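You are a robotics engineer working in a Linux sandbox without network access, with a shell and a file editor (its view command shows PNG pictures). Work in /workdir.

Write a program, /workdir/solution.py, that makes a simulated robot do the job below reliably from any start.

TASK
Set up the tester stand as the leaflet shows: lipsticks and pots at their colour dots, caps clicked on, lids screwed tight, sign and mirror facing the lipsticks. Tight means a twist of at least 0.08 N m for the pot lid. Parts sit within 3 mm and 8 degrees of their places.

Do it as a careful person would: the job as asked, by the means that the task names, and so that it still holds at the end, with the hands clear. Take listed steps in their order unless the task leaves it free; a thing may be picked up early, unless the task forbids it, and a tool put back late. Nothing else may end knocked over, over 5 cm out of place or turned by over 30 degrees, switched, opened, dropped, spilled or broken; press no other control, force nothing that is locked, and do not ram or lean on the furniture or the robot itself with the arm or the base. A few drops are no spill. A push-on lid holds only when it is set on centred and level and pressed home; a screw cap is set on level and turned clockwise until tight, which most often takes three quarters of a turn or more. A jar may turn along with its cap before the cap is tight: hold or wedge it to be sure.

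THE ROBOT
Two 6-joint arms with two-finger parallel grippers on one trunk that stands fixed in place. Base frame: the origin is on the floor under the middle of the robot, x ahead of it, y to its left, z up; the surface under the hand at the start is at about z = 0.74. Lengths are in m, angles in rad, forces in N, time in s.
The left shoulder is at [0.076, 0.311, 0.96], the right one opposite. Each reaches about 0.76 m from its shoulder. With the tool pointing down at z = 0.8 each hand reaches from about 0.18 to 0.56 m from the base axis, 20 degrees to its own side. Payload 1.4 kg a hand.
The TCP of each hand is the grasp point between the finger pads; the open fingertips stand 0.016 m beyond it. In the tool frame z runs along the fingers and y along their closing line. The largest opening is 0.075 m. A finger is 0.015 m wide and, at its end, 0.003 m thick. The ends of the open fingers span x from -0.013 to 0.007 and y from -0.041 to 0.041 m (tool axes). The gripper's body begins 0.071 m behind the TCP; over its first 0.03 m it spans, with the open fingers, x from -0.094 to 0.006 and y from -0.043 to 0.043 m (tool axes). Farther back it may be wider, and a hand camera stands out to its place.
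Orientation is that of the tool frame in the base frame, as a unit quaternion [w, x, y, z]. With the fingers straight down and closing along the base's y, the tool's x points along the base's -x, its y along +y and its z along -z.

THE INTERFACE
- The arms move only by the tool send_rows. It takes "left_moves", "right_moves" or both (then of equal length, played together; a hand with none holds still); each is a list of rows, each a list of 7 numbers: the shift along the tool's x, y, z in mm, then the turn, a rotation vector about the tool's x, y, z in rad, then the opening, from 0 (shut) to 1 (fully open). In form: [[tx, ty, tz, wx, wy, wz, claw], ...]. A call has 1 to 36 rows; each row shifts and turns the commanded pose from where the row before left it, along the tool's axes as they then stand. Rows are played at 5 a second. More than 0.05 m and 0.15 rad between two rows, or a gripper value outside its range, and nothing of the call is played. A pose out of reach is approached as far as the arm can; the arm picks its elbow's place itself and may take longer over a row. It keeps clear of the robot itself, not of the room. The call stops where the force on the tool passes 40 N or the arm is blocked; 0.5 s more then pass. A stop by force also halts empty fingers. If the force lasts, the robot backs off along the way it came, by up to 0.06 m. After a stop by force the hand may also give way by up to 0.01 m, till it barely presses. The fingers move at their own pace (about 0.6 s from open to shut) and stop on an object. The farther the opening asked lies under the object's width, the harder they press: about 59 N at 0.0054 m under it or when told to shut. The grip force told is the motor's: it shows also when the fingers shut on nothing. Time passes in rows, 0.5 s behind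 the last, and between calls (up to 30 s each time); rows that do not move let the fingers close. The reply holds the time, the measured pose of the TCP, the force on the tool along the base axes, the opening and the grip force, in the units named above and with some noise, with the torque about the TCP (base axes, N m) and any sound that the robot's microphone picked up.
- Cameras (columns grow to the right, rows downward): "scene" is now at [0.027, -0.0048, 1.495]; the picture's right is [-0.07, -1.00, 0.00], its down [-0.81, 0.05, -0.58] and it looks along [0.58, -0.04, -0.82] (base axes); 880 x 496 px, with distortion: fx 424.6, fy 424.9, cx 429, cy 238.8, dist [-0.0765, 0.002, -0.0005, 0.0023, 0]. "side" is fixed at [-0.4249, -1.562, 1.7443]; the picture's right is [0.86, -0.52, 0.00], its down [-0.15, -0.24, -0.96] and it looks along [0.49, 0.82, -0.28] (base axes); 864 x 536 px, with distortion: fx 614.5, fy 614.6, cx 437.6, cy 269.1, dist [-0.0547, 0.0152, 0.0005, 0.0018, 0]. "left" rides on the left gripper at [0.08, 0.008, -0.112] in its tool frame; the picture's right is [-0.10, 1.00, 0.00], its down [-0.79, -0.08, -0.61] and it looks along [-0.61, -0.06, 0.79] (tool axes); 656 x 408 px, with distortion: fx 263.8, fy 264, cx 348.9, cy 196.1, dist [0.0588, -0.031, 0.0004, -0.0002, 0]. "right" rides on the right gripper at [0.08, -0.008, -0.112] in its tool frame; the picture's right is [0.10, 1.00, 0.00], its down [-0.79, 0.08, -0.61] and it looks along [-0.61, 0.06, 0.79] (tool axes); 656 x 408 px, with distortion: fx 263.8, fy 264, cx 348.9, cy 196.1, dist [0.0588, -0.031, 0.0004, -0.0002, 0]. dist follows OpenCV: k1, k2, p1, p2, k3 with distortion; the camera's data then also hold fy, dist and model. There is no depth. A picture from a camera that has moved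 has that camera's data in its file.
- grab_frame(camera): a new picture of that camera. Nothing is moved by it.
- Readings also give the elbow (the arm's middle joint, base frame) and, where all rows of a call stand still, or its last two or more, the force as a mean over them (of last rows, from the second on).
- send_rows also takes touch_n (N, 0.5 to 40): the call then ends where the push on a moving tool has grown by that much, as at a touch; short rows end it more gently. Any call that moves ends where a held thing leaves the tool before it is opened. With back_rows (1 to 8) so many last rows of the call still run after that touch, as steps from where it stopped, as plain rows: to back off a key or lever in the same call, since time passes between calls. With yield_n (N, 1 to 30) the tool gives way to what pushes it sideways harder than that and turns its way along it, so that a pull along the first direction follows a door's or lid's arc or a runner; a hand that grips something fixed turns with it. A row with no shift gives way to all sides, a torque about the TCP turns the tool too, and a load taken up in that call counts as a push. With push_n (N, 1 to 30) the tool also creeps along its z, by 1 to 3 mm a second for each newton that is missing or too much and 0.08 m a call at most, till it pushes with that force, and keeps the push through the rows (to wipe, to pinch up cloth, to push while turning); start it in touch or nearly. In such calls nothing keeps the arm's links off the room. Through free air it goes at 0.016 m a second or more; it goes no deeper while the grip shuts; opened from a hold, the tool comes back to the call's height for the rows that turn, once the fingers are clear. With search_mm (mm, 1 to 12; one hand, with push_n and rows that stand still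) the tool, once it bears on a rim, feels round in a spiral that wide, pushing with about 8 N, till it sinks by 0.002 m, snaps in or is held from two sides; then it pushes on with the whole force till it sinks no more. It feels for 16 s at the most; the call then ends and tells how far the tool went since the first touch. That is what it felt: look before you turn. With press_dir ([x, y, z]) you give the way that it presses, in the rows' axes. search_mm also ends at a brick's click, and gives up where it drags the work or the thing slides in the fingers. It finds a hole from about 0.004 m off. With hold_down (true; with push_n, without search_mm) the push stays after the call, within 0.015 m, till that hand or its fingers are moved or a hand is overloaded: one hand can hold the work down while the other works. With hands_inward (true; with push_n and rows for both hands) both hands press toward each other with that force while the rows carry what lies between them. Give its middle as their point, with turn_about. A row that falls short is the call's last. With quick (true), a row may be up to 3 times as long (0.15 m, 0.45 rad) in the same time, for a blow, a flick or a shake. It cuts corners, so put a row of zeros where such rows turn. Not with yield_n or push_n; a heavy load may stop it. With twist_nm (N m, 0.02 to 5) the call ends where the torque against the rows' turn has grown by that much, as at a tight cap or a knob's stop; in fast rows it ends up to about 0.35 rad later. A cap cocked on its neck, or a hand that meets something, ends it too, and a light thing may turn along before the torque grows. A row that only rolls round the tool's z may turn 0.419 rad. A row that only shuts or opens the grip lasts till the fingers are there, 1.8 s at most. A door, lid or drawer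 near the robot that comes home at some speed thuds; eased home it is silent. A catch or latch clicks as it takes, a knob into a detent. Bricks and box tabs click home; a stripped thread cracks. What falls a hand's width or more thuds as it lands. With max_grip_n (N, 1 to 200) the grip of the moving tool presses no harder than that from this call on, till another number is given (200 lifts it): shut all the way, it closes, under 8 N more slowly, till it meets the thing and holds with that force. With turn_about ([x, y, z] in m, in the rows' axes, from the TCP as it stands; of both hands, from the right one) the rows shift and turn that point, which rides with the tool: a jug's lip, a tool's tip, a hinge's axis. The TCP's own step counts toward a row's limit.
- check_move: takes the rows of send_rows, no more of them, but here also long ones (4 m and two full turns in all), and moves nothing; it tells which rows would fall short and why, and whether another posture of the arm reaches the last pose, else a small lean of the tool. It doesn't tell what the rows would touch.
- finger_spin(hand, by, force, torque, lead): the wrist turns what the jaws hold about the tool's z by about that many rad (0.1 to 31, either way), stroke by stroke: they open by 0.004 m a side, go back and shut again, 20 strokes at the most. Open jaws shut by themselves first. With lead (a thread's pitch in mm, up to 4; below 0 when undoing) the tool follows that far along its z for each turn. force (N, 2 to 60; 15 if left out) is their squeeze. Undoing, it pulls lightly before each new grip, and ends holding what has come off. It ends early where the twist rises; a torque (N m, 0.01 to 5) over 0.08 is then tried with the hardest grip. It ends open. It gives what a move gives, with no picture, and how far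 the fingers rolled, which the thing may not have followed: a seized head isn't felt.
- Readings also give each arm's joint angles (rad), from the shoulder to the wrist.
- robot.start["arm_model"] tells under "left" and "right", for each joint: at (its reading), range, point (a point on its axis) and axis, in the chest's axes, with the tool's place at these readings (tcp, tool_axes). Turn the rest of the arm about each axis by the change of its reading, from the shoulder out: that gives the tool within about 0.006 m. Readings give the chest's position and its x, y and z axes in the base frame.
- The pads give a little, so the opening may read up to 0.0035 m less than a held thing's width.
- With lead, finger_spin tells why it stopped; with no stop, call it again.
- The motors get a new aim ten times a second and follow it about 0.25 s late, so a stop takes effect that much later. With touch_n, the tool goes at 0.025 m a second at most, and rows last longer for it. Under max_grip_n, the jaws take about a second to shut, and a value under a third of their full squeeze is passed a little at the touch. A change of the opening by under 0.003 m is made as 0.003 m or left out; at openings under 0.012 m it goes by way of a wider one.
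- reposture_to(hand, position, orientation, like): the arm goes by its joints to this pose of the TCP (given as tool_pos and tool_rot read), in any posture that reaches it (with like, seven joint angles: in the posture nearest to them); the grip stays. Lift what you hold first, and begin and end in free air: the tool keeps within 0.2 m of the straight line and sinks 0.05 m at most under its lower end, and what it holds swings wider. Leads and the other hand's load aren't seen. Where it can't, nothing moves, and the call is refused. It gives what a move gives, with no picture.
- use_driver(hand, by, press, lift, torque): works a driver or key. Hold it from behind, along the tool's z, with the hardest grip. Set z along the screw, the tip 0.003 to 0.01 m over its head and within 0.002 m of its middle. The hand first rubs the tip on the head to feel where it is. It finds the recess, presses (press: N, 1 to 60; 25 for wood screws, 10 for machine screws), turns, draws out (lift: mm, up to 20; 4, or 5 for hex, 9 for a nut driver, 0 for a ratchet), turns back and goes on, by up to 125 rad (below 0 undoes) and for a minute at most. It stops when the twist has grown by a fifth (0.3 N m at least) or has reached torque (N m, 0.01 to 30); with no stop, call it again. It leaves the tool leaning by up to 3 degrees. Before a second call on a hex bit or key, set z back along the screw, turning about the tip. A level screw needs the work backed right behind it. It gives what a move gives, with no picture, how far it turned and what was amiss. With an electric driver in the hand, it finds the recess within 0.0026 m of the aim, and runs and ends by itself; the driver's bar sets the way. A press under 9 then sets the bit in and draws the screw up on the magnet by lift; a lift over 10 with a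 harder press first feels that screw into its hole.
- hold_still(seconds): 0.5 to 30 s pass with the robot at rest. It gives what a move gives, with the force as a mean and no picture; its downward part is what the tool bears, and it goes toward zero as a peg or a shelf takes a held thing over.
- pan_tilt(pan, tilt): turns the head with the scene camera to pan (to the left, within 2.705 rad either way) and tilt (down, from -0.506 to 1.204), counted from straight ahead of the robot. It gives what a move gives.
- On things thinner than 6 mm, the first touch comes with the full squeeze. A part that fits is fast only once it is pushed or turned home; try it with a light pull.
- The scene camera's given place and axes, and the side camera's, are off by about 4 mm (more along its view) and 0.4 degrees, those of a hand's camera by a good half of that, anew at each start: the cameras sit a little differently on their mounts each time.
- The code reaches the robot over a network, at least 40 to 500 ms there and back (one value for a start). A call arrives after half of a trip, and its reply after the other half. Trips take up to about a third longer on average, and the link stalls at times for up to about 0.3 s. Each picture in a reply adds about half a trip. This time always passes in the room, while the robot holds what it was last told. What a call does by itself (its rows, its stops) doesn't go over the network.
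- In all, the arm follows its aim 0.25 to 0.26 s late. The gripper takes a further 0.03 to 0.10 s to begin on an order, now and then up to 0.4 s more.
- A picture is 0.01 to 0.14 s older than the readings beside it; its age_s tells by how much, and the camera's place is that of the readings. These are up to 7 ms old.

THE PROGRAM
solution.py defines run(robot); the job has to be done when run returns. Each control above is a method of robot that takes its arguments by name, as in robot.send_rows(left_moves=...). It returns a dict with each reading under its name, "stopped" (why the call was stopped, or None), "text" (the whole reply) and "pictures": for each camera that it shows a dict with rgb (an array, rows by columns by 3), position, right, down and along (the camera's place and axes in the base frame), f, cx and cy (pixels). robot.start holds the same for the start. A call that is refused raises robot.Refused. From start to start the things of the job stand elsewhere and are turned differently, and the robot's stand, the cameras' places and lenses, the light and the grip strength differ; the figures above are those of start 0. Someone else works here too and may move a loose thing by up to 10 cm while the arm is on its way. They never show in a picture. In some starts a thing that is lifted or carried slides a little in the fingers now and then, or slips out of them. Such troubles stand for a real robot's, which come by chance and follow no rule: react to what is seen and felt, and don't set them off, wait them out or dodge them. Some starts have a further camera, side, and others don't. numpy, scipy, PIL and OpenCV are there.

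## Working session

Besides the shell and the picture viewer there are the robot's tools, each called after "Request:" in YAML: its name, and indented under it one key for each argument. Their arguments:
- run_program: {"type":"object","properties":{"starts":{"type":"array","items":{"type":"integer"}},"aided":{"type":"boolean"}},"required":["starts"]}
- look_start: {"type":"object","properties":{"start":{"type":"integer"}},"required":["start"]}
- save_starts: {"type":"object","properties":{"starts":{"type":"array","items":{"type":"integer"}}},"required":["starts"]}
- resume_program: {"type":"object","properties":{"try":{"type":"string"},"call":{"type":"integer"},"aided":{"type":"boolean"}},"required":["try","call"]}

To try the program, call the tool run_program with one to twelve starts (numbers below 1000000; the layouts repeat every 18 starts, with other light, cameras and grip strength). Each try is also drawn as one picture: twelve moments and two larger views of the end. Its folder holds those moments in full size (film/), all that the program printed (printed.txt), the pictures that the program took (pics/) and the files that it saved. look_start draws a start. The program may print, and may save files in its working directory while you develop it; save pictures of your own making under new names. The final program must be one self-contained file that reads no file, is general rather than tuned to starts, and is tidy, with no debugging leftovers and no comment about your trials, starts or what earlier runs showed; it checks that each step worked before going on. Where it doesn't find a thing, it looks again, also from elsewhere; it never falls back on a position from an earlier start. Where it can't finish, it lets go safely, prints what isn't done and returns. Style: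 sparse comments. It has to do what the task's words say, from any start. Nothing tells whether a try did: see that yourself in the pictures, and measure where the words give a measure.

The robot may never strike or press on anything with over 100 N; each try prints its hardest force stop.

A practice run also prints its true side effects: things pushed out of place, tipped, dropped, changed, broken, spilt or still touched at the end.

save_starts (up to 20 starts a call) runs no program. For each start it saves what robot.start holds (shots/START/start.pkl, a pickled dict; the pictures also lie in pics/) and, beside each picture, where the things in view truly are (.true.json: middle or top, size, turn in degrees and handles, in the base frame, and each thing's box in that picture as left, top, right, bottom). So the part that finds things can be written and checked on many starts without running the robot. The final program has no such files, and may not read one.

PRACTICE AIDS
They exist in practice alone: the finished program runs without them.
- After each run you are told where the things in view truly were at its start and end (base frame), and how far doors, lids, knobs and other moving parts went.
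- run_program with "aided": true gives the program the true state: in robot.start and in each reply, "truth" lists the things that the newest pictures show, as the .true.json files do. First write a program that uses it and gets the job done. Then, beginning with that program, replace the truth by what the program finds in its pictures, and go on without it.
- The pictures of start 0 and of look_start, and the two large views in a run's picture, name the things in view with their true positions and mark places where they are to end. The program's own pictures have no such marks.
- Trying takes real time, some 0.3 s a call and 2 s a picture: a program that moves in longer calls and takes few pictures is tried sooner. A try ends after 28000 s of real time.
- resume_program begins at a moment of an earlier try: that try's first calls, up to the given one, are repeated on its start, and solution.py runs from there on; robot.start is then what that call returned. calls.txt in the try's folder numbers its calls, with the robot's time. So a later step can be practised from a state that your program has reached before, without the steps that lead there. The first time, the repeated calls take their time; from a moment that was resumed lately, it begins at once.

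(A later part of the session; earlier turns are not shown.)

```bash
cd /workdir; cat src/g_kinds.py src/h_cell.py src/i_plan.py
```

```text
# ---------------------------------------------------------------- the parts and their places

class Kind:
    """A sort of part. Holds are pairs of height and width in mm; only the first serves to seat it."""

    def __init__(self, name, shape, hand, holds, squeeze, lean, clue=None, tilts=(0,), count=1):
        self.name, self.shape, self.hand, self.holds, self.squeeze = name, shape, hand, holds, squeeze
        self.lean, self.clue, self.tilts, self.count = lean, clue, tilts, count


POTS = [Kind(shade + " pot", pot(shade), "right", [(23, 35.6), (34, 29)], 30, 30, ("white", [0.042], shade))
        for shade in ("green", "yellow", "blue")]
LIDS = Kind("lid", LID, "right", [(8.5, 32)], 20, 0, ("gold", [0.013], None), count=3)
SWAB_CUP = Kind("swab cup", CUP, "right", [(36, 32.8), (26, 32.8), (44, 32.8), (13, 32.8)], 30, 30, ("copper", [0.027], None),
                (0, 50, 90))
LIPSTICKS = [Kind(shade + " lipstick", lipstick(shade), "left", [(23, 18.6), (15, 18.6), (39, 14.6)], 20, 30,
                  ("gold", [0.013, 0.042], shade), (0, 30, 60, 90))
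             for shade in ("red", "orange", "pink", "purple", "brown")]
CAPS = Kind("cap", CAP, "left", [(28, 20), (20, 20), (35, 20)], 14, 20, ("clear", [0.017, 0.049], None), (0, 90, 180), 5)
THE_MIRROR = Kind("mirror", MIRROR, "right", [], 30, 30)
THE_SIGN = Kind("sign", SIGN, "left", [], 30, 30)
HOOPS = Kind("hoop", HOOP, "left", [], 0, 0, ("wood", [0.014], "mat"), count=5)
KINDS = [THE_MIRROR, THE_SIGN, *POTS, SWAB_CUP, LIDS, *(LIPSTICKS[i] for i in (0, 2, 3, 1, 4)), CAPS]
HOLDERS = {THE_SIGN: (0, (-0.001, 0.089, 0.006)), THE_MIRROR: (1, (0.044, 0.089, 0.006))}


class Seat:
    """A place in the stand's frame, with the height at which a part's foot first meets it."""

    def __init__(self, kind, x, y, floor, rim):
        self.kind, self.T, self.depth = kind, frame(np.array([x, y, floor]) * MM), (rim - floor) * MM

    def reach(self, grasp):
        """How deep the part goes in before the fingers have to let go."""
        return self.depth if self.kind in (LIDS, CAPS) else min(self.depth, grasp.height - 9 * MM)


HOLE_FLOOR, SLOT_FLOOR = 6, 20
STEPS = [[Seat(kind, x, POCKET_Y, DECK, POCKET_TOP) for kind, x in zip(POTS, POCKETS)],
         [Seat(LIDS, x, POCKET_Y, DECK + 29, DECK + 36) for x in POCKETS],
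         [Seat(SWAB_CUP, RING, POCKET_Y, DECK, POCKET_TOP)],
         [Seat(kind, x, HOLE_Y, HOLE_FLOOR, STEP_TOP) for kind, x in zip(LIPSTICKS, HOLES)],
         [Seat(CAPS, x, HOLE_Y, HOLE_FLOOR + 30, HOLE_FLOOR + 68) for x in HOLES],
         [Seat(THE_MIRROR, 86, SLOT_Y, SLOT_FLOOR, RAIL_TOP)],
         [Seat(THE_SIGN, -48, SLOT_Y, SLOT_FLOOR, RAIL_TOP)]]


class Part:
    def __init__(self, kind, T):
        self.kind, self.shape, self.T, self.seat = kind, kind.shape, T, None

    def middle(self):
        return apply(self.T, self.shape.middle)

    def solid(self):
        return solid(self.T, np.maximum(self.shape.size, (0, 0.01, 0)), self.shape.round)

    def hide(self, view):
        view.hide(apply(self.T, self.shape.hull), 1)


class Table:
    """What is known of the things on the table."""

    def __init__(self, view, stand):
        self.stand, self.parts = stand, []
        self.mats = find_mats(view)
        bins = [find_fixture(view, BIN, apply(mat, np.array([x, -0.035, 0])), 0.008)[0]
                for mat, x in zip(self.mats, (-0.241, 0.241))]
        self.leaflet = find_fixture(view, LEAFLET, (self.mats[0] + self.mats[1])[:2, 3] / 2 + (0.24, 0), 0.07,
                                    np.radians(30), (-0.08, -0.04, 0, 0.04, 0.08))[0]
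        self.fixed = [ROBOT_PLATE, block((-0.21, 0, 0), (0.21, 0.1, 0.3), self.leaflet)]
        self.fixed += [solid(T, BIN.size + (0.004, 0.004, 0.004)) for T in bins]

    def place_stand(self, T):
        T = flattened(T)
        for part in self.parts:
            if part.seat:
                part.T = T @ inv(self.stand) @ part.T
        self.stand = T

    def obstacles(self, *without):
        boxes = [block(low, high, self.stand) for low, high in STAND_OUTLINE]
        return self.fixed + boxes + [part.solid() for part in self.parts if part not in without]

    def loose(self, kind):
        return [part for part in self.parts if part.kind is kind and not part.seat]

    def holder(self, kind):
        mat, at = HOLDERS[kind]
        return self.mats[mat] @ frame(at)

    def identify(self, views, kinds):
        """Finds the loose parts of these kinds anew."""
        views = [view.copy() for view in views]
        self.parts = [part for part in self.parts if part.seat or part.kind not in kinds]
        for part, view in itertools.product(self.parts, views):
            if part.seat or part.kind is THE_MIRROR:
                part.hide(view)
        for kind in kinds:
            wanted = kind.count - sum(part.kind is kind for part in self.parts)
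            if kind in (CAPS, HOOPS):
                for view in views:
                    view.hide(apply(self.stand, STAND.hull), 1)
                    view.hide(apply(self.leaflet, LEAFLET.hull), 1)
                    for part in self.parts:
                        part.hide(view)
            if not wanted:
                continue
            if kind in HOLDERS:
                found = [find_plate(kind.shape, views, self.holder(kind), 0.009)]
            else:
                found = [search(kind.shape, views, self.mats, xy, kind.tilts)
                         for xy in likely_spots(views, kind.clue, self.obstacles(), 3 * wanted + 1)]
            for score, T in sorted(found, key=lambda pair: -pair[0]):
                if wanted and score > (0.15 if kind in HOLDERS else 0.3) and clearance(apply(T, kind.shape.middle[None]), self.obstacles()) > 0.002:
                    wanted -= 1
                    self.parts.append(Part(kind, T))
                    print("found", kind.name, round(score, 2), self.parts[-1].middle(), T[:3, 2].round(2))
                    for view in views if kind is not THE_SIGN else ():
                        self.parts[-1].hide(view)

    def unhidden(self, view, part):
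        """The view without what stands before the part."""
        view, eye = view.copy(), view.T[:3, 3]
        for other in self.parts:
            if other is not part and other.kind is not HOOPS and 0.03 < norm(other.middle() - eye) < norm(part.middle() - eye):
                other.hide(view)
        return view

    def spot(self, part, view):
        """Finds the part anew near where it was; tells whether it is there."""
        views, R = [self.unhidden(view, part)], part.T[:3, :3]
        if part.kind in HOLDERS:
            score, T = find_plate(part.shape, views, part.T, 0.009)
        else:
            tilt = np.degrees(np.arccos(np.clip(R[2, 2], -1, 1)))
            leaning = abs(wrap(tilt, 90)) > 7
            tilt = tilt if leaning else round(tilt / 90) * 90
            angles = np.array([heading(R[:, 2] if tilt % 180 else R[:, 0]), np.radians(tilt)])
            centre = part.middle()
            for step in (0.003, 0.002, 0.001):
                score, centre, angles, _ = climb(part.shape, views, self.mats, centre, angles, step, leaning)
            other = search(part.shape, views, self.mats, centre[:2], part.kind.tilts)
            print("spot", part.kind.name, round(score, 2), round(other[0], 2), (centre - part.middle()) * 1e3)
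            score, T = other if other[0] > score + 0.1 else (score, posed(part.shape, centre, attitude(*angles)))
        if score > 0.28:
            part.T = T
        return score > 0.28

    def sharpen(self, part, view):
        """Fits the part's edges; tells whether it is still there."""
        view = self.unhidden(view, part)
        lean = 0.05 if abs(wrap(np.arccos(np.clip(part.T[2, 2], -1, 1)), np.pi / 2)) > 0.1 else 0.008
        T, found = fit_shape(part.shape, view, part.T, np.eye(3), (0.004, 0.004, 0.0005), (lean, lean, 0.1))
        score = part.shape.score([view], T[:3, :3], apply(T, part.shape.middle[None]))[0]
        print("sharpen", round(found, 2), round(score, 2), (apply(T, part.shape.middle) - part.middle()) * 1e3)
        if score > 0.22:
            part.T = T
        return score > 0.22
# ---------------------------------------------------------------- moving and looking

SAFE = TABLE + 0.135
LOOSE = (0.05, 0.05, 0.05, 0.2, 0.2, 0.2)
# azimuth from the arm's own direction, tilt, roll (degrees), distance, place along the stand
SIGHTS = ((0, 10, 0, 0.16, 0), (0, 10, 55, 0.13, 0.05), (25, 25, -40, 0.13, -0.05), (-25, 25, -70, 0.13, 0.04),
          (0, 35, 20, 0.17, -0.03))
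# place ahead of the mat's middle and outward from it, azimuth
SURVEY = ((-0.24, 0, 0), (-0.1, 0.04, 25), (-0.08, -0.08, -20), (0.02, -0.07, 20), (0.03, 0.06, -25))


class Cell:
    """The robot, moving over the table and looking at it."""

    def __init__(self, robot):
        self.robot = robot
        self.arms = {name: Arm(robot, name) for name in ("left", "right")}
        self.active, self.table, self.head = None, None, np.eye(4)
        self.stands, self.sightings = [], {arm: [] for arm in self.arms.values()}

    def outline(self, arm):
        points = hand_points(arm.opening)
        return np.vstack([points, apply(arm.hold, arm.held.shape.hull)]) if arm.held else points

    def raised(self, arm, T, height):
        """Joints for T lifted until hand and load are this high, and drawn in where reach demands it."""
        T = shifted(T, max(0, height - apply(T, self.outline(arm))[:, 2].min()) * EZ)
        inward = unit(np.r_[(0.06, -0.3 * arm.side) - T[:2, 3], 0])
        for back in np.arange(0, 0.2, 0.01):
            q = arm.joints(shifted(T, inward * back))
            if q is not None and q[3] < Q_HIGH[3] - 0.03:
                return q
        return arm.joints(T)

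    def route(self, arm, T):
        """Joint targets for the lowest way to T that passes well over everything."""
        goal = arm.joints(T)
        if goal is None:
            raise Setback("a pose is out of reach")
        obstacles, points = self.table.obstacles(arm.held) if self.table else [], self.outline(arm)
        options = []
        for height in TABLE + np.array([0.06, 0.085, 0.11, 0.135, 0.17] if self.table else [0.17]):
            up, over = self.raised(arm, arm.pose(), height), self.raised(arm, T, height)
            up, over = arm.q if up is None else up, goal if over is None else over
            count = int(np.abs(over - up).max() / 0.25) + 1
            across = [self.raised(arm, arm.model(up + (over - up) * i / count, 0), height) for i in range(1, count)]
            way = [up, *(q for q in across if q is not None), over]
            gap = min(clearance(apply(arm.model(a + (b - a) * t, 0), points), obstacles, 0.018)
                      for a, b in zip(way, way[1:]) for t in (0, 0.25, 0.5, 0.75, 1))
            options.append((gap, way))
            if gap >= 0.018:
                break
        path = [arm.q]
        for q in max(options, key=lambda option: option[0])[1] + [goal]:
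            if np.abs(q - path[-1]).max() > 0.012:
                path.append(q)
        return path[1:-1] + [goal]

    def travel(self, arm, T):
        if self.active not in (None, arm):
            self.park(self.active)
        self.active = arm
        stopped = arm.drive(self.route(arm, T), FAST)
        if stopped:
            raise Setback("the arm was stopped on its way: " + stopped)

    def park(self, arm):
        self.active = arm
        self.travel(arm, frame((0.24, -0.52 * arm.side, 0.97), pointing(-0.8 * arm.side, 0.1)))
        self.active = None

    def overview(self):
        if self.active:
            self.park(self.active)
        view = View(self.robot.grab_frame(camera="scene")["pictures"]["scene"])
        view.T = self.head @ view.T
        return view

    def locate_stand(self):
        for pan, tilt in ((-0.08, 1.0), (0.1, 1.1), (-0.25, 0.9)):
            if pan != -0.08 or not self.table:
                self.robot.pan_tilt(pan=pan, tilt=tilt)
            view = self.overview()
            T = find_stand(view)
            if T is None:
                continue
            if not self.table:
                self.head = flattened(T) @ inv(T)
                view.T = self.head @ view.T
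                self.table = Table(view, flattened(T))
            self.table.place_stand(T)
            return view
        raise Setback("the stand is not to be seen")

    def facing(self, arm, target, azimuth=0.0, tilt=0.0, roll=0.0, distance=0.13):
        """A reachable pose from which the hand camera sees the target clear of the fingers."""
        radial = heading(target - (0.06, -0.3 * arm.side, 0))
        for more in np.radians(np.arange(0, 50, 5)):
            R = pointing(radial + azimuth, tilt + more, roll)
            T = frame(target - R[:, 2] * distance, R)
            T = shifted(T, max(0, SAFE - apply(T, self.outline(arm))[:, 2].min()) * EZ)
            if arm.joints(T) is not None and clearance(apply(T, self.outline(arm)), self.table.obstacles()) > 0.015:
                return T
        return None

    def sight_fingers(self, arm):
        self.travel(arm, frame((0.3, -0.25 * arm.side, 0.93), pointing(0, -0.15)))
        view = arm.look()
        seen, H, share = fit_fingers(view)
        if share > 0.6:
            self.sightings[arm].append(sighting(None, view, seen, H, (2e-4, 2e-4, 2e-4, 5e-3, 5e-3, 5e-3)))

    def sight_stand(self, arm, sights):
        """Looks at the stand from several sides and calibrates the arm on it."""
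        stand, sightings, seen_count = self.table.stand, self.sightings[arm], 0
        self.stands.append(stand)
        for azimuth, tilt, roll, distance, along in sights:
            T = self.facing(arm, apply(stand, np.array([along, 0, 0.03])), *np.radians((azimuth, tilt, roll)), distance)
            if T is None:
                continue
            self.travel(arm, T)
            view = arm.look()
            for slide in (24, 55) if len(sightings) > 2 else (55,):
                seen, H, share = fit_stand(view, stand, LOOSE, slide)
                if share > 0.6:
                    sightings.append(sighting(len(self.stands) - 1, view, seen, H, (3e-4,) * 3 + (1e-3,) * 3))
                    misfit = calibrate(arm, sightings, self.stands)
                    print(arm.name, round(share, 2), (untwist(inv(stand) @ seen) * 1e3).round(1), misfit.round(0))
                    seen_count += misfit[-1] < 15
                    break
        return seen_count

    def survey(self, arm, kinds, views):
        """Looks over the arm's side of the table and finds these kinds of parts anew."""
        mat, views = self.table.mats[arm.side > 0], list(views)
        arm.opening = OPEN
        for ahead, outward, azimuth in SURVEY:
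            target = mat[:3, 3] + (ahead, -outward * arm.side, 0.01)
            T = self.facing(arm, target, np.radians(azimuth) * arm.side, distance=0.15)
            if T is not None:
                self.travel(arm, T)
                views.append(arm.look())
        self.table.identify(views, kinds)

    def see_stand(self, view):
        """The stand's pose in this view's own terms."""
        view = view.copy()
        for part in self.table.parts:
            if (part.T[:3, 3] - view.T[:3, 3]) @ view.T[:3, 2] > 0.02:
                part.hide(view)
        for slide in (0, 12):
            T, _, share = fit_stand(view, self.table.stand, (0.004, 0.004, 0.002, 0.005, 0.005, 0.02), slide)
            if share > 0.55:
                print("stand", round(share, 2), (untwist(inv(self.table.stand) @ T) * 1e3).round(1))
                self.table.place_stand(T)
                return T
        raise Setback("the stand is not where it was")
# ---------------------------------------------------------------- choosing grasps

SPINS = np.radians(np.arange(0, 360, 10))


class Grasp:
    """The tool's pose on a part when it closes (G), and once the pads have turned the part square to them."""

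    def __init__(self, height, width, R, cost=0.0, skew=np.zeros(3), depth=6):
        lower = max(depth * -R[2, 2] + 6 * abs(R[2, 0]) - 6, 0)
        self.pad = (height + lower) * MM * EZ
        self.square = frame(self.pad - R[:, 2] * (16 - depth) * MM, R)
        self.G = frame(self.pad, rot(skew)) @ frame(-self.pad) @ self.square
        self.height, self.width, self.cost, self.skew = height * MM, width * MM, cost, norm(skew)
        self.opening = round(self.width + 0.014 + 0.02 * self.skew, 3)
        self.key = (height, width, *R[2].round(2))


def side_grasps(kind, holds, leans):
    for (height, width), lean in itertools.product(holds, np.radians(leans)):
        for spin in SPINS[::9] if 35 < width < 36 else SPINS:
            yield height, width, rot(spin * EZ) @ pointing(0, lean), 0.1 * kind.holds.index((height, width))


def cramped_grasps(kind, R):
    """Grasps on a lying part that are shallow or askew, and those from end to end."""
    leans = [*range(-140, -39, 10), *range(40, 141, 10)]
    ends = [(kind.shape.size[2] / MM / 2, kind.shape.size[2] / MM, rot(spin * EZ) @ rot(np.pi / 2 * EY) @ rot(roll * EZ), 0.3)
            for spin in SPINS for roll in (np.pi / 2, -np.pi / 2)] if kind is CAPS else []
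    for height, width, axes, cost in [*side_grasps(kind, kind.holds, leans), *ends]:
        if R[2] @ axes[:, 2] < -0.54 and abs(R[2] @ axes[:, 1]) < 0.4:
            for skew, depth in itertools.product((0, -0.2, 0.2) + (-0.45, 0.45) * (width < 40), (6, 3.5)):
                yield height, width, axes, cost + 1.5 * abs(skew) + 0.1 * (6 - depth), R[2] * skew, depth


def plate_grasps(kind):
    """A plate beyond the reach of an upright hand is pinched at a slant by its very edge."""
    for lean, spin, slant in itertools.product(np.radians(range(-20, 21, 5)), (0, np.pi), np.radians(range(-30, 31, 2))):
        yield 98 if abs(slant) > 0.08 else 86, 4, rot(spin * EZ) @ pointing(0, lean), 4 * abs(slant) + abs(lean), slant * EX


def way_out(T):
    return unit(EZ - T[:3, 2])


def awkwardness(arm, T):
    """What a pose costs for its lean, its roll and its nearness to the joints' ends; None if out of reach."""
    q = arm.joints(T) if T[2, 2] < -0.54 else None
    if q is None or arm.joints(shifted(T, 0.018 * EZ)) is None:
        return None
    margin = min((q - Q_LOW).min(), (Q_HIGH - q).min())
    return np.arccos(min(-T[2, 2], 1)) + 0.15 * abs(q[5]) + 0.1 * abs(q[4] - np.pi / 2) + 4 * max(0.08 - margin, 0)


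class Planner:
    """Finds a grasp that works where a part lies and where it is to go."""

    def __init__(self, table, arm, part):
        self.table, self.arm, self.part, self.kind = table, arm, part, part.kind
        self.obstacles = table.obstacles(part)

    def tightness(self, T, opening, obstacles):
        """What a pose and the way to it cost for want of room; None if the hand does not fit."""
        points = apply(T, hand_points(opening))
        over = points[:, 2] - level(self.table.mats, points)
        if over.min() < 1.5 * MM or over[hand_points(opening)[:, 2] < -0.02].min() < 6 * MM:
            return None
        gap = 0.009
        for back in (0, 0.012, 0.028, 0.05):
            gap = min(gap, clearance(points + way_out(T) * back, obstacles, 0.009))
            if gap < 2 * MM:
                return None
        if clearance(wrist_points(self.arm, self.arm.joints(T)), obstacles) < 0.012:
            return None
        return 14000 * (0.009 - gap) ** 2

    def landing(self, grasp, goals, obstacles):
        """The cost and the pose of the best of the goals for a part held in this way."""
        options = [(awkwardness(self.arm, goal @ grasp.square), goal) for goal in goals]
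        best = None
        for cost, goal in sorted((pair for pair in options if pair[0] is not None), key=lambda pair: pair[0])[:14]:
            if best and best[0] < cost + 0.05:
                break
            tight = self.tightness(goal @ grasp.square, round(grasp.width + 0.009, 3), obstacles)
            if tight is not None and (not best or cost + tight < best[0]):
                best = cost + tight, goal
        return best

    def transfer(self, T, ways, goals, obstacles):
        """The cheapest of cost, grasp and goal for the part at T; goals gives the poses to try for a grasp."""
        grasps = [Grasp(*way) for way in ways if T[2, :3] @ way[2][:, 2] < -0.54]
        options = [(awkwardness(self.arm, T @ grasp.G), grasp) for grasp in grasps]
        options = sorted(((cost + grasp.cost, grasp) for cost, grasp in options if cost is not None), key=lambda pair: pair[0])
        best, landings = None, {}
        for cost, grasp in options:
            key = grasp.key, self.kind in HOLDERS and grasp.square[1, 1] > 0
            if best and best[0] < cost + min(landing[0] for landing in landings.values() if landing) + 0.05:
                break
            if landings.get(key, True) is None:
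                continue
            tight = self.tightness(T @ grasp.G, grasp.opening, self.obstacles)
            if tight is None or tight > 0.3:
                narrow = self.tightness(T @ grasp.G, round(grasp.opening - 0.006, 3), self.obstacles)
                if narrow is not None and (tight is None or narrow + 0.2 < tight):
                    tight, grasp.opening = narrow + 0.2, round(grasp.opening - 0.006, 3)
            if tight is None:
                continue
            if key not in landings:
                landings[key] = self.landing(grasp, goals(grasp), obstacles)
            if landings[key] and (not best or cost + tight + landings[key][0] < best[0]):
                best = cost + tight + landings[key][0], grasp
        landing = best and self.landing(best[1], goals(best[1]), obstacles)
        return landing and (*best, landing[1])

    def to_seat(self, seat):
        kind = self.kind
        spins = [0] if kind in HOLDERS else SPINS[::2] if kind.shape.round else SPINS[::9]
        ways = plate_grasps(kind) if kind in HOLDERS else side_grasps(kind, kind.holds[:1], range(-kind.lean, kind.lean + 1, 5))
        beneath = [part for part in self.table.parts if part.seat and norm((part.seat.T - seat.T)[:2, 3]) < 0.01]

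        def goals(grasp):
            return [self.table.stand @ seat.T @ upright(0, 0, seat.depth - seat.reach(grasp), spin) for spin in spins]

        return self.transfer(self.part.T, ways, goals, self.table.obstacles(self.part, *beneath))

    def free_spots(self):
        spots = [np.array([x, -self.arm.side * y, TABLE]) for x in (0.35, 0.31, 0.39, 0.27) for y in (0.25, 0.3, 0.2, 0.35)]
        obstacles = self.obstacles + [solid(mat, MAT.size) for mat in self.table.mats]
        return sorted(spots, key=lambda p: -round(clearance(p[None] + 0.005 * EZ, obstacles, 0.09), 2))[:2]

    def to_upright(self, T):
        goals = [upright(*p, spin) for p in self.free_spots() for spin in SPINS[::2]]
        leans = range(-20, 46, 5) if T[2, 2] > 0.9 else range(-50, 56, 5)
        return self.transfer(T, side_grasps(self.kind, self.kind.holds, leans), lambda grasp: goals, self.obstacles)

    def to_lying(self):
        """Lays the part down so that it can be stood up with the next grasp."""
        shape, spot = self.kind.shape, self.free_spots()[0]
        radial = heading(spot - (0.06, -0.3 * self.arm.side, 0))
        leans = [*range(-130, -49, 10), *range(50, 131, 10)]
        plain = list(side_grasps(self.kind, self.kind.holds, leans))
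        for ways in plain, list(cramped_grasps(self.kind, self.part.T[:3, :3])):
            for bearing in radial + np.radians((180, 0, 120, -120, 60, -60)):
                R = attitude(bearing, np.pi / 2)
                T = posed(shape, spot + shape.height(R) * EZ, R)
                found = self.transfer(self.part.T, ways, lambda grasp: [T @ upright(0, 0, 0, -heading(grasp.square[:3, 2]))],
                                      self.obstacles)
                if found and self.to_upright(T):
                    return found
        return None

    def plan(self, seat):
        """The next move of the part toward its seat: cost, grasp, goal, and whether that is the seat."""
        found = self.to_seat(seat)
        if found:
            return *found, True
        if self.kind not in HOLDERS:
            found = self.to_upright(self.part.T)
            if self.part.T[2, 2] < 0.9 and (not found or found[0] > 2.6):
                found = self.to_lying() or found
        return found and (found[0] + 1, *found[1:], False)
```

```bash
cd /workdir; cat src/z_dev.py t12.py t13.py lib.py; cat old/g_job_v1.py; cat exp/e3.py; ls exp old runs
```

```text
_print, _dbg = print, None


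def print(*a):
    global _dbg
    _dbg = _dbg or open('dbg.txt', 'w')
    _print(*a, file=_dbg, flush=True)


class Recorder:
    """Development only: keeps every call and reply."""
    def __init__(s, robot):
        s.robot, s.Refused, s.log = robot, robot.Refused, []
        s.start = robot.start
        s.truth = robot.start.get('truth')
        s.log.append(('start', {}, s.pack(robot.start)))
    def pack(s, r):
        r = dict(r)
        r['pictures'] = {c: {**p, 'rgb': cv2.imencode('.png', p['rgb'])[1]} for c, p in (r.get('pictures') or {}).items() if c != 'side'}
        return r
    def __getattr__(s, name):
        def call(**k):
            r = getattr(s.robot, name)(**k)
            s.log.append((name, k, s.pack(r)))
            if r.get('truth') and k.get('camera') == 'scene': s.truth = r['truth']
            s.clock = r.get('clock', getattr(s, 'clock', 0))
            if r.get('stopped'): print('STOPPED', len(s.log) - 1, r['stopped'])
            if 'out of reach' in r['text']: print('SHORT', len(s.log) - 1, [l for l in r['text'].split('\n') if 'out of reach' in l][0][55:])
            for line in r['text'].split('\n'):
                if 'sound' in line or 'hear' in line: print('SOUND', len(s.log) - 1, line)
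            return r
        return call


_run = run


def run(robot):
    import pickle, traceback, time
    np.set_printoptions(precision=4, suppress=True, linewidth=170)
    rec = Recorder(robot)
    try:
        _run(rec)
    except Exception:
        print(traceback.format_exc()); _print(traceback.format_exc()[-600:])
    finally:
        print('cpu', round(time.process_time()), 'calls', len(rec.log))
        pickle.dump(rec.log, open('log.pkl', 'wb'))
from lib import *
import builtins
def table_for(s,quiet=True):
    d=loadsurvey(s);fn=f'v/table{s}.pkl'
    t=Table(d['views'][0],d['stand'])
    if os.path.exists(fn):
        for name,T in pickle.load(open(fn,'rb')): t.parts.append(Part([k for k in KINDS if k.name==name][0],T))
    else:
        t.identify(d['views'],KINDS);pickle.dump([(p.kind.name,p.T) for p in t.parts],open(fn,'wb'))
    return t
if __name__=='__main__':
  for s in map(int,sys.argv[1:]):
    t=table_for(s);t.place_stand(upright(.335,-.05 if s!=11 else -.01,TABLE,-np.pi/2))
    arms={h:Arm(FakeStart(start(0)),h) for h in('left','right')};out=[];t0=time.time()
    for seats in STEPS:
        seats=list(seats);fails=0
        while seats and fails<len(seats):
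            seat=seats[0];arm=arms[seat.kind.hand]
            plans=[(Planner(t,arm,p).plan(seat),p) for p in t.loose(seat.kind)]
            plans=sorted([x for x in plans if x[0]],key=lambda x:x[0][0])
            if not plans and seat.kind is SWAB_CUP and t.loose(THE_MIRROR)[0].T[0,3]>.5:
                t.loose(THE_MIRROR)[0].T=t.stand@STEPS[-1][0].T;out.append('PARK');continue
            if not plans: seats.append(seats.pop(0));fails+=1;continue
            plan,p=plans[0];o=seat.kind.name.split()[0][:4]
            for k in range(5):
                cost,g,goal,final=plan;o+=f"({np.degrees(np.arctan2(-g.square[2,0],-g.square[2,2])):.0f}"+('E' if g.width>.04 else '')+(f"p{np.degrees(g.skew):.0f}" if g.skew else '')+('n' if g.opening-g.width<.01 else '')+f" {cost:.1f})"
                p.T=goal
                if final: p.T=t.stand@seat.T;p.seat=seat;break
                plan=Planner(t,arm,p).plan(seat)
                if not plan: o+='STUCK';break
            out+=[o]*('(0 0.' not in o[:10]);seats.pop(0);fails=0
        out+=['NO:'+x.kind.name for x in seats]
    print('>',s,round(time.time()-t0),*out,flush=True)
from t12 import *
def plan_view(t,side,scale=1500):
    m=t.mats[side][:3,3];W=460;H=330
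    im=np.full((H,W,3),255,np.uint8)
    def px(P): return np.c_[W/2-(P[:,1]-m[1])*scale*.8,H*.62-(P[:,0]-m[0]-.03)*scale*.8].astype(np.int32)
    def poly(P,c,fill=False):
        h=cv2.convexHull(px(P))
        cv2.fillConvexPoly(im,h,c) if fill else cv2.polylines(im,[h],True,c,1)
    for M in t.mats: poly(apply(M,MAT.hull),(220,220,220),1)
    for back,half,cyl in t.fixed[2:]: poly(apply(inv(back),np.array(list(itertools.product((-1,1),repeat=3)))*half),(200,170,120),1)
    poly(apply(t.leaflet,LEAFLET.hull),(0,0,0))
    for p in t.parts:
        c=(0,0,255) if p.kind is CAPS else (200,0,0) if p.kind is SWAB_CUP else (0,0,0) if p.kind in HOLDERS else (0,160,0)
        poly(apply(p.T,p.shape.hull),c);cv2.circle(im,tuple(px(p.T[None,:3,3])[0]),2,c,-1)
    return im
if __name__=='__main__':
  ims=[]
  for a in sys.argv[1:]:
    s,side=map(int,a.split(':'));im=plan_view(table_for(s),side);cv2.putText(im,str(s),(5,20),0,.7,(0,0,0),2);ims.append(im)
  show(tile(ims,4))
import glob,pickle,time,sys,os,json
for _f in sorted(glob.glob('/workdir/src/[a-y]_*.py')): exec(compile(open(_f).read(),_f,'exec'))
np.set_printoptions(precision=4,suppress=True,linewidth=170)
def show(im,name='v/a.png'): cv2.imwrite('/workdir/'+name,im[...,::-1])
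def start(s): return pickle.load(open(f'/workdir/shots/{s}/start.pkl','rb'))
class FakeStart:
    def __init__(s,st): s.start=st
def dots(im,uv,z,col=(0,255,0),r=1):
    for u in uv.reshape(-1,2): cv2.circle(im,tuple(int(a) for a in ((u+.5)*z-.5).round()),r,col,-1)
def zoom(im,z): return cv2.resize(im,None,fx=z,fy=z,interpolation=cv2.INTER_CUBIC)
def tile(ims,cols):
    H=max(i.shape[0] for i in ims);W=max(i.shape[1] for i in ims)
    ims=[cv2.copyMakeBorder(i,0,H-i.shape[0],0,W-i.shape[1],0) for i in ims]
    while len(ims)%cols: ims.append(ims[0]*0)
    return np.vstack([np.hstack(ims[i:i+cols]) for i in range(0,len(ims),cols)])
def loadlog(run):
    return pickle.load(open(glob.glob(f'/workdir/runs/{run}*/log.pkl')[0],'rb'))
def unpack(r):
    r=dict(r);r['pictures']={c:{**p,'rgb':cv2.imdecode(p['rgb'],-1)} for c,p in r['pictures'].items()};return r
def commands(log):
    """yields index, hand, list of commanded joints per row, reading after"""
    cmd={};arms={h:Arm(FakeStart(log[0][2]),h) for h in ('left','right')}
    for i,(name,k,r) in enumerate(log):
        if name=='reposture_to':
            cmd[k['hand']]=frame(k['position'],Rotation.from_quat(np.roll(k['orientation'],-1)).as_matrix());arms[k['hand']].read(r)
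        if name=='send_rows':
            h='left' if 'left_moves' in k else 'right';a=arms[h];qs=[backward(a.side,cmd[h])];q0=a.q
            for row in k[h+'_moves']:
                cmd[h]=cmd[h]@twist(np.array(row[:6])*[1e-3,1e-3,1e-3,1,1,1]);qs.append(backward(a.side,cmd[h]))
            a.read(r);yield i,h,np.array(qs),q0,a.q,r
def loadviews(s=None):
    out=[]
    for d in pickle.load(open('/workdir/views.pkl','rb')):
        if s is not None and d['s']!=s: continue
        w=View.__new__(View);w.__dict__.update(d);w.rgb=cv2.imdecode(d['png'],-1);w.free=cv2.imdecode(d['free'],-1);del w.png;out.append(w)
    return out
def things(s): return json.load(open(f'/workdir/shots/{s}/pics/000_scene.true.json'))['things']
def truepose(t,h=None):
    h=h or t['size'][2];R=rot(np.radians(t['yaw'])*EZ)@rot(np.radians(t['tilt'])*EY)
    return frame(np.array(t['centre'])-R[:,2]*h/2,R)
def sceneview(s):
    """scene view with its pose corrected on the true boxes"""
    v=View(start(s)['pictures']['scene']);P=[];U=[]
    for t in things(s):
        if 'box' in t and t['tilt']==0 and t['name'] in('tester lipstick','cream pot','swab cup','tester mirror','tester sign','tester stand'):
            C=np.array(list(itertools.product((-.5,.5),repeat=3)))*t['size']@rot(np.radians(t['yaw'])*EZ).T+t['centre'];P.append(C);b=t['box'];U.append([(b[0]+b[2])/2,(b[1]+b[3])/2])
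    P=np.array(P);T0=v.T.copy()
    def res(x):
        v.T=T0@twist(x);u=v.project(P);return np.r_[((u.min(1)+u.max(1))/2-U).ravel(),x/([.012]*3+[.014]*3)]
    x,_=gauss_newton(res,np.zeros(6),3);res(x);return v
def loadsurvey(s):
    d=pickle.load(open(glob.glob(f'/workdir/runs/0[01][09]_start{s}/survey.pkl')[0],'rb'));out=[]
    for x in d['views']:
        w=View.__new__(View);w.__dict__.update(x);w.rgb=cv2.imdecode(x['png'],-1);w.free=cv2.imdecode(x['free'],-1);del w.png;out.append(w)
    d['views']=out
    try: X=pickle.load(open('/workdir/recal.pkl','rb'))
    except OSError: return d
    for h,vs in (('left',out[1:7]),('right',out[7:])):
        a=Arm(FakeStart(_st0()),h);a.tune(X[s,h])
        for v in vs: v.tool=a.model(v.q,v.drag);v.T=v.tool@a.mount
    return d
@functools.cache
def _st0(): return {k:v for k,v in start(0).items() if k!='pictures'}
class Replay:
    """serves a recorded log again; calls must come in the same order"""
    class Refused(Exception): pass
    def __init__(s,log): s.log=log;s.i=0;s.start=unpack(log[0][2]);s.truth=None
    def __getattr__(s,name):
        def call(**k):
            s.i+=1
            if s.i>=len(s.log) or s.log[s.i][0]!=name: raise EOFError((s.i,name))
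            r=unpack(s.log[s.i][2]);s.truth=r.get('truth',s.truth);return r
        return call
def handviews(log):
    """hand views of a log with joints and drag"""
    arms={h:Arm(FakeStart(log[0][2]),h) for h in ('left','right')};st={}
    for i,h,qs,q0,q1,r in commands(log): st[i]=(h,qs[-1],r)
    for i,(name,k,r) in enumerate(log):
        if i in st: a=arms[st[i][0]];a.read(r);a.command=st[i][1]
        if name=='grab_frame' and k['camera'] in arms:
            a=arms[k['camera']];a.robot=type('R',(),{'grab_frame':lambda s,camera,r=r:unpack(r)})();yield i,a
# ---------------------------------------------------------------- the job

SAFE = TABLE + 0.135
WORK = upright(0.345, -0.025, TABLE, -np.pi / 2)
LOOSE = (0.05, 0.05, 0.05, 0.2, 0.2, 0.2)
# azimuth from the arm's own direction, tilt, roll (degrees), distance, place along the stand
SIGHTS = ((0, 10, 0, 0.16, 0), (0, 10, 55, 0.13, 0.05), (25, 25, -40, 0.13, -0.05), (-25, 25, -70, 0.13, 0.04),
          (0, 35, 20, 0.17, -0.03), (-10, -10, 0, 0.11, 0))


class Cell:
    """The robot and what it knows of the table."""

    def __init__(self, robot):
        self.robot = robot
        self.left, self.right = Arm(robot, "left"), Arm(robot, "right")
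        self.active = None
        self.head = np.eye(4)
        self.stand = None
        self.stands, self.sightings = [], {self.left: [], self.right: []}
        self.fixed = [ROBOT_PLATE]
        self.parts = []

    def use(self, arm):
        if self.active not in (None, arm):
            self.park(self.active)
        self.active = arm

    def raised(self, arm, T, height=SAFE):
        """Joints for T lifted until hand and load pass over everything, and drawn in where reach demands it."""
        points = hand_points(arm.opening)
        if arm.held:
            points = np.vstack([points, apply(arm.hold, arm.held.corners())])
        T = shifted(T, max(0, height - apply(T, points)[:, 2].min()) * EZ)
        inward = unit(np.r_[(0.06, -0.3 * arm.side) - T[:2, 3], 0])
        for back in np.arange(0, 0.2, 0.01):
            q = arm.joints(shifted(T, inward * back))
            if q is not None:
                return q
        return arm.joints(T) if arm.joints(T) is not None else None

    def route(self, arm, T):
        goal = arm.joints(T)
        if goal is None:
            raise Setback("a pose is out of reach")
        up, over = self.raised(arm, arm.pose()), self.raised(arm, T)
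        up, over = arm.q if up is None else up, goal if over is None else over
        count = int(np.abs(over - up).max() / 0.4) + 1
        across = [self.raised(arm, arm.model(up + (over - up) * i / count, 0)) for i in range(1, count)]
        path = [arm.q]
        for q in [up, *across, over, goal]:
            if q is not None and np.abs(q - path[-1]).max() > 0.012:
                path.append(q)
        return path[1:-1] + [goal]

    def travel(self, arm, T, step=FAST):
        self.use(arm)
        stopped = arm.drive(self.route(arm, T), step)
        if stopped:
            raise Setback("the arm was stopped on its way: " + stopped)

    def park(self, arm):
        self.active = arm
        self.travel(arm, frame((0.24, -0.52 * arm.side, 0.97), pointing(-0.8 * arm.side, 0.1)))
        self.active = None

    def overview(self):
        if self.active:
            self.park(self.active)
        view = View(self.robot.grab_frame(camera="scene")["pictures"]["scene"])
        view.T = self.head @ view.T
        return view

    def locate_stand(self):
        for _ in range(3):
            T = find_stand(self.overview())
            if T is not None:
                self.stand = flattened(T)
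                if self.head is not None and not self.stands:
                    self.head = self.stand @ inv(T) @ self.head
                return self.stand
        raise Setback("the stand is not to be seen")

    def facing(self, arm, target, azimuth=0.0, tilt=0.0, roll=0.0, distance=0.13):
        """A reachable pose from which the hand camera sees the target clear of the fingers."""
        radial = heading(target - (0.06, -0.3 * arm.side, 0))
        for more in np.radians(np.arange(0, 50, 5)):
            R = pointing(radial + azimuth, tilt + more, roll)
            T = frame(target - R[:, 2] * distance, R)
            points = apply(T, hand_points(arm.opening))
            T = shifted(T, max(0, SAFE - points[:, 2].min()) * EZ)
            if arm.joints(T) is not None and clearance(apply(T, hand_points(arm.opening)), self.fixed) > 0.015:
                return T
        return None

    def sight_stand(self, arm, sights):
        """Looks at the stand from several sides and calibrates the arm on it."""
        self.stands.append(self.stand)
        k, sightings = len(self.stands) - 1, self.sightings[arm]
        for azimuth, tilt, roll, distance, along in sights:
            target = apply(self.stand, np.array([along, 0, 0.03]))
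            T = self.facing(arm, target, *np.radians((azimuth, tilt, roll)), distance)
            if T is None:
                continue
            self.travel(arm, T)
            view = arm.look()
            seen, H, share = fit_stand(view, self.stand, LOOSE, 55 if len(sightings) < 3 else 24)
            if share > 0.6:
                sightings.append(sighting(k, view, seen, H, (3e-4, 3e-4, 3e-4, 1e-3, 1e-3, 1e-3)))
                misfit = calibrate(arm, sightings, self.stands)
                print(arm.name, round(share, 2), (untwist(inv(self.stand) @ seen) * 1e3).round(1), misfit.round(1))

    def sight_fingers(self, arm):
        view = arm.look()
        seen, H, share = fit_fingers(view)
        print("fingers", share, (untwist(inv(view.tool) @ seen) * 1e3).round(1))
        if share > 0.6:
            self.sightings[arm].append(sighting(None, view, seen, H, (2e-4, 2e-4, 2e-4, 5e-3, 5e-3, 5e-3)))
            calibrate(arm, self.sightings[arm], self.stands)

    def see_stand(self, view):
        """The stand's pose in this view's own terms, or None if it is not where it was."""
        for slide in (0, 12):
            T, _, share = fit_stand(view, self.stand, (0.004, 0.004, 0.001, 0.003, 0.003, 0.02), slide)
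            if share > 0.6:
                self.stand = flattened(T)
                return T
        return None

    def stand_grips(self):
        """Tool poses in the stand's frame, with the opening to come in with and the width of the grip."""
        for tilt in np.radians((0, 10, 20, 30)):
            for azimuth in (np.pi / 2, -np.pi / 2):
                yield tilt, (-2, POCKET_Y), pointing(azimuth, tilt), 0.046, 0.0264
            for azimuth, x in itertools.product((0, np.pi), POCKETS[1:]):
                yield tilt + 0.2, (x, POCKET_Y + 2), pointing(azimuth, tilt), 0.058, 0.0462

    def stand_paths(self, goal):
        turn = wrap(heading(goal[:3, 0]) - heading(self.stand[:3, 0]))
        for turn in {turn, turn - np.sign(turn) * 2 * np.pi if abs(turn) > 2.6 else turn}:
            for share, first in itertools.product((1, 0.75, 0.5), (0.2, 0.5, 0.75)):
                yield 2 * (1 - share) * abs(turn), [
                    upright(*(self.stand[:3, 3] + (goal - self.stand)[:3, 3] * min(t, 1)),
                            heading(self.stand[:3, 0]) + share * turn * np.clip((t - first) / (1 - first), 0, 1))
                    for t in np.linspace(0, 1, 9)]

    def shift_stand(self, arm, goal):
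        outline = box_edge(-140, 140, -75, 75, 14, 1, 24, 12)[:, :3]
        obstacles = self.fixed + [part.solid() for part in self.parts]
        options = []
        for cost, path in self.stand_paths(goal):
            cost += 30 * (0.03 - min(clearance(apply(T, outline), obstacles) for T in path[2:]))
            for awkward, (x, y), R, opening, width in self.stand_grips():
                grip = frame(np.array([x, y, DECK + 4]) * MM - R @ (0, 0, 0.015), R)
                poses = [shifted(path[0] @ grip, 0.04 * EZ)] + [T @ grip for T in path]
                if all(arm.joints(T) is not None for T in poses):
                    gap = min(clearance(apply(T, hand_points(opening)), self.fixed) for T in poses[1::4])
                    options.append((cost + awkward + 50 * (0.03 - gap), path, grip, opening, width))
        if not options:
            raise Setback("the stand is out of reach")
        cost, path, grip, opening, width = min(options, key=lambda option: option[0])
        print("stand grip", cost, grip[:3, 3], np.degrees(np.arccos(-grip[2, 2])), width)
        arm.opening = opening
        self.travel(arm, shifted(self.stand @ grip, 0.04 * EZ))
        for height in (0.022, 0):
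            seen = self.see_stand(arm.look())
            if seen is None or norm(seen[:2, 3] - path[0][:2, 3]) > 0.015:
                raise Setback("the stand has been moved")
            print("seen", (untwist(inv(path[0]) @ seen) * 1e3).round(1))
            print("miss", arm.settle(shifted(seen @ grip, height * EZ), tolerance=1 * MM) * 1e3)
        if abs(arm.grip(0) - width) > 0.005:
            arm.grip(opening)
            raise Setback("the grip missed the stand")
        print("width", arm.width)
        arm.line(shifted(arm.pose(), 0.016 * EZ))
        print("lifted", arm.force, (untwist(inv(seen) @ fit_stand(arm.look(), shifted(seen, 0.016 * EZ), LOOSE, 12)[0]) * 1e3).round(1))
        arm.move([shifted(T @ grip, 0.016 * EZ) for T in path[1:]], 0.02)
        print("carried", arm.force, (untwist(inv(path[-1]) @ fit_stand(arm.look(), shifted(path[-1], 0.016 * EZ), LOOSE, 12)[0]) * 1e3).round(1))
        arm.line(shifted(path[-1] @ grip, -1 * MM * EZ))
        arm.grip(opening)
        arm.line(shifted(arm.pose(), 0.04 * EZ))
        self.stand = path[-1]


SURVEY = ((-0.24, 0.0, 0, 0), (-0.1, 0.04, 25, 0), (-0.08, -0.08, -20, 0), (0.02, -0.07, 20, 0), (0.03, 0.06, -25, 0), (0.1, -0.03, 0, 15))
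def run(robot):
    import pickle
    c=Cell(robot)
    for arm in (c.left,c.right):
        arm.anchor();arm.opening=OPEN;c.park(arm)
    robot.pan_tilt(pan=-0.08,tilt=1.0)
    c.locate_stand()
    scene=c.overview();mats=find_mats(scene);views=[scene]
    for arm,mat in zip((c.left,c.right),mats):
        c.travel(arm,frame((.3,-.25*arm.side,.93),pointing(0,-.15)));c.sight_fingers(arm)
        c.sight_stand(arm,SIGHTS[:5])
        for dx,dy,az,tilt in SURVEY:
            T=c.facing(arm,mat[:3,3]+(dx,-dy*arm.side,.01),np.radians(az)*arm.side,np.radians(tilt),0,.15)
            if T is None: print('none');continue
            c.travel(arm,T);views.append(arm.look())
    c.park(arm)
    pickle.dump(dict(stand=c.stand,truth=robot.truth,x=[c.left.x,c.right.x],views=[{**{k:a for k,a in v.__dict__.items() if k!='rgb'},'png':cv2.imencode('.png',v.rgb)[1],'free':cv2.imencode('.png',v.free)[1]} for v in views]),open('survey.pkl','wb'))
exp:
e1.py
e2.py
e3.py

old:
armfit.py
armfit2.py
e1.py
e2.py
e3.py
fing.py
g_job_v1.py
kp.py
standfit2.py

runs:
002_start2
003_start5
004_start10
004_start13
004_start6
004_start9
005_start13
005_start6
006_start0
007_start0
007_start6
007_start8
008_start0
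009_start0
009_start1
009_start2
009_start3
009_start4
009_start5
009_start6
009_start7
009_start8
010_start10
010_start11
010_start12
010_start13
010_start14
010_start15
010_start16
010_start17
010_start9
```

```bash
cd /workdir; sed -i 's/(-0.45, 0.45) \* (width < 40)/(-0.45, 0.45) * bool(width < 40)/' src/i_plan.py; (python t12.py 0 2 4 6 8 10 12 14 16 > o1.txt 2>&1 & python t12.py 1 3 5 7 9 11 13 15 17 > o2.txt 2>&1; wait); cat o1.txt o2.txt | grep '^>' | sort -k2 -n; tail -3 o1.txt o2.txt | cut -c1-200
```

```text
> 0 34 lid(-10 1.7)(0 0.0) swab(25 0.9) cap(5 0.2) cap(-90 1.4)(-45 2.9)(0 0.0) cap(-110 2.1)(-45 2.9)(0 0.0) cap(-80 2.2)(-45 2.9)(0 0.0) cap(55 3.0)(0 0.2) mirr(-5p18 2.2) sign(5p22 2.4)
> 1 12 lid(30 2.2)(0 0.0) swab(15 0.5) cap(90 1.6)(-45 2.9)(0 0.0) cap(-100 1.9)(-45 2.9)(0 0.0) cap(-45 2.8)(0 0.0) cap(-45 2.8)(0 0.0) cap(55 3.0)(0 0.2) mirr(0p20 2.2) sign(10p22 2.6)
> 2 34 lid(-5 1.5)(0 0.0) swab(30 1.1) red(5 0.7) cap(90 1.6)(-45 2.9)(0 0.0) cap(-90 1.8)(-45 2.9)(0 0.0) cap(135Ep11 2.1)(-45 2.9)(0 0.0) cap(-45 2.8)(0 0.2) mirr(-5p18 2.2) sign(0p26 2.6)
> 3 75 PARK NO:swab cup cap(-90 1.3)(-45 3.0)(0 0.0) cap(90p11 1.7)(-45 3.0)(0 0.0) cap(-45 2.8)(0 0.0) cap(-90p11 2.8)(-45 3.0)(0 0.2) sign(0p12 1.4)
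> 4 42 lid(35 2.4)(0 0.0) swab(25 0.9) red(5 0.7) cap(135E 1.6)(-45 2.9)(0 0.0) cap(135E 1.7)(-45 2.9)(0 0.0) cap(-45 2.7)(0 0.0) cap(-110p11 2.7)(-45 2.9)(0 0.0) cap(-45 3.0)(0 0.2) mirr(-5p20 2.3) sign(5p24 2.6)
> 5 32 swab(130p11 3.9)(55 2.9)(0 0.0) red(5 0.7) purp(5 0.7) cap(15 0.6) cap(-80 1.6)(55 3.0)(0 0.0) cap(135E 1.8)(55 3.0)(0 0.0) cap(-45 2.8)(0 0.0) cap(-45 2.8)(0 0.2) mirr(0p22 2.3) sign(10p24 2.8)
> 6 34 swab(25 0.9) cap(90 2.0)(55 3.0)(0 0.0) cap(-70 2.0)(55 3.0)(0 0.0) cap(80 2.5)(55 3.0)(0 0.0) cap(55 3.0)(0 0.2) mirr(0p20 2.2) sign(5p24 2.6)
> 7 33 lid(-15 2.0)(0 0.0) swab(15 0.6) cap(-100 2.0)(-45 3.0)(0 0.0) cap(-80 2.1)(-45 3.0)(0 0.0) cap(120 2.4)(55 2.9)(0 0.0) cap(-45 3.0)(0 0.2) mirr(0p18 2.0) sign(0p22 2.3)
> 8 68 lid(20 1.7)(0 0.0) swab(130n 3.6)(55 2.9)(0 0.0) NO:pink lipstick cap(5 0.2) cap(10 0.5) cap(-100 2.2)(-45 2.9)(0 0.0) cap(-100p26 2.5)(-45 2.9)(0 0.2) mirr(0p20 2.2) sign(5p22 2.4)
> 9 47 PARK NO:swab cup cap(20 0.7) cap(20 0.7) cap(-80 1.7)(-45 2.9)(0 0.0) cap(-90p11 2.1)(-45 2.9)(0 0.0) cap(-90p11 2.1)(-45 2.9)(0 0.2) sign(5p24 2.6)
> 10 51 swab(25 0.9) red(5 0.7) cap(90 1.5)(-45 3.0)(0 0.0) cap(100 2.0)(55 2.9)(0 0.0) cap(110 2.1)(55 2.9)(0 0.0) cap(120 2.7)(55 2.9)(0 0.0) NO:cap mirr(0p18 2.0) sign(5p24 2.6)
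> 11 69 swab(-60p11 2.8)(55 3.3)(0 0.1) oran(-90 1.4)(55 3.5)(0 0.6) cap(-90 1.3)(55 3.3)(0 0.1) NO:cap mirr(0p6 0.9) sign(0p8 1.0)
> 12 29 gree(0n 0.9) lid(-5 1.5)(0 0.0) swab(30 1.1) red(5 0.7) cap(20 0.7) cap(-90p11 2.3)(-45 2.9)(0 0.0) cap(-45 2.7)(0 0.2) mirr(0p22 2.3) sign(5p24 2.6)
> 13 58 lid(35 2.3)(0 0.0) swab(40n 3.0)(0 0.0) red(5 0.7) oran(-90 1.2)(55 3.3)(0 0.7) NO:brown lipstick cap(20 0.7) cap(-90 1.9)(55 3.2)(5 0.2) cap(-90 2.4)(55 3.2)(5 0.2) cap(-45 2.9)(5 0.2) cap(-60p11 3.3)(55 3.1)(5 0.3) mirr(0p22 2.3) sign(5p24 2.6)
> 14 64 lid(-15 1.8)(0 0.0) swab(130 2.8)(55 2.9)(0 0.0) oran(-20 1.1) cap(-90 1.3)(55 3.1)(0 0.0) cap(-90 1.9)(55 3.1)(0 0.0) cap(90 1.9)(55 3.1)(0 0.0) cap(-45 2.8)(0 0.1) cap(130p26 3.9)(55 2.9)(0 0.2) mirr(-5p20 2.4) sign(15p24 3.0)
> 15 13 lid(0n 0.7) swab(20 0.8) cap(90 1.4)(55 3.1)(0 0.0) cap(110 2.0)(55 3.0)(0 0.0) cap(-45 2.7)(0 0.0) cap(-45 2.7)(0 0.2) mirr(0p16 1.8) sign(0p18 1.9)
> 16 75 swab(90 1.8)(55 2.7)(0 0.0) purp(5 0.7) cap(15 0.6) cap(90 1.5)(-45 2.9)(0 0.0) cap(-45 3.0)(0 0.0) NO:cap NO:cap mirr(0p20 2.2) sign(10p22 2.6)
> 17 36 PARK NO:swab cup oran(-80 2.3)(55 3.3)(0 0.5) cap(-90p26 2.3)(55 3.1)(0 0.0) cap(-45 2.6)(0 0.0) cap(-45 2.9)(0 0.2) sign(5p18 2.1)
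tail: option used in invalid context -- 3
```

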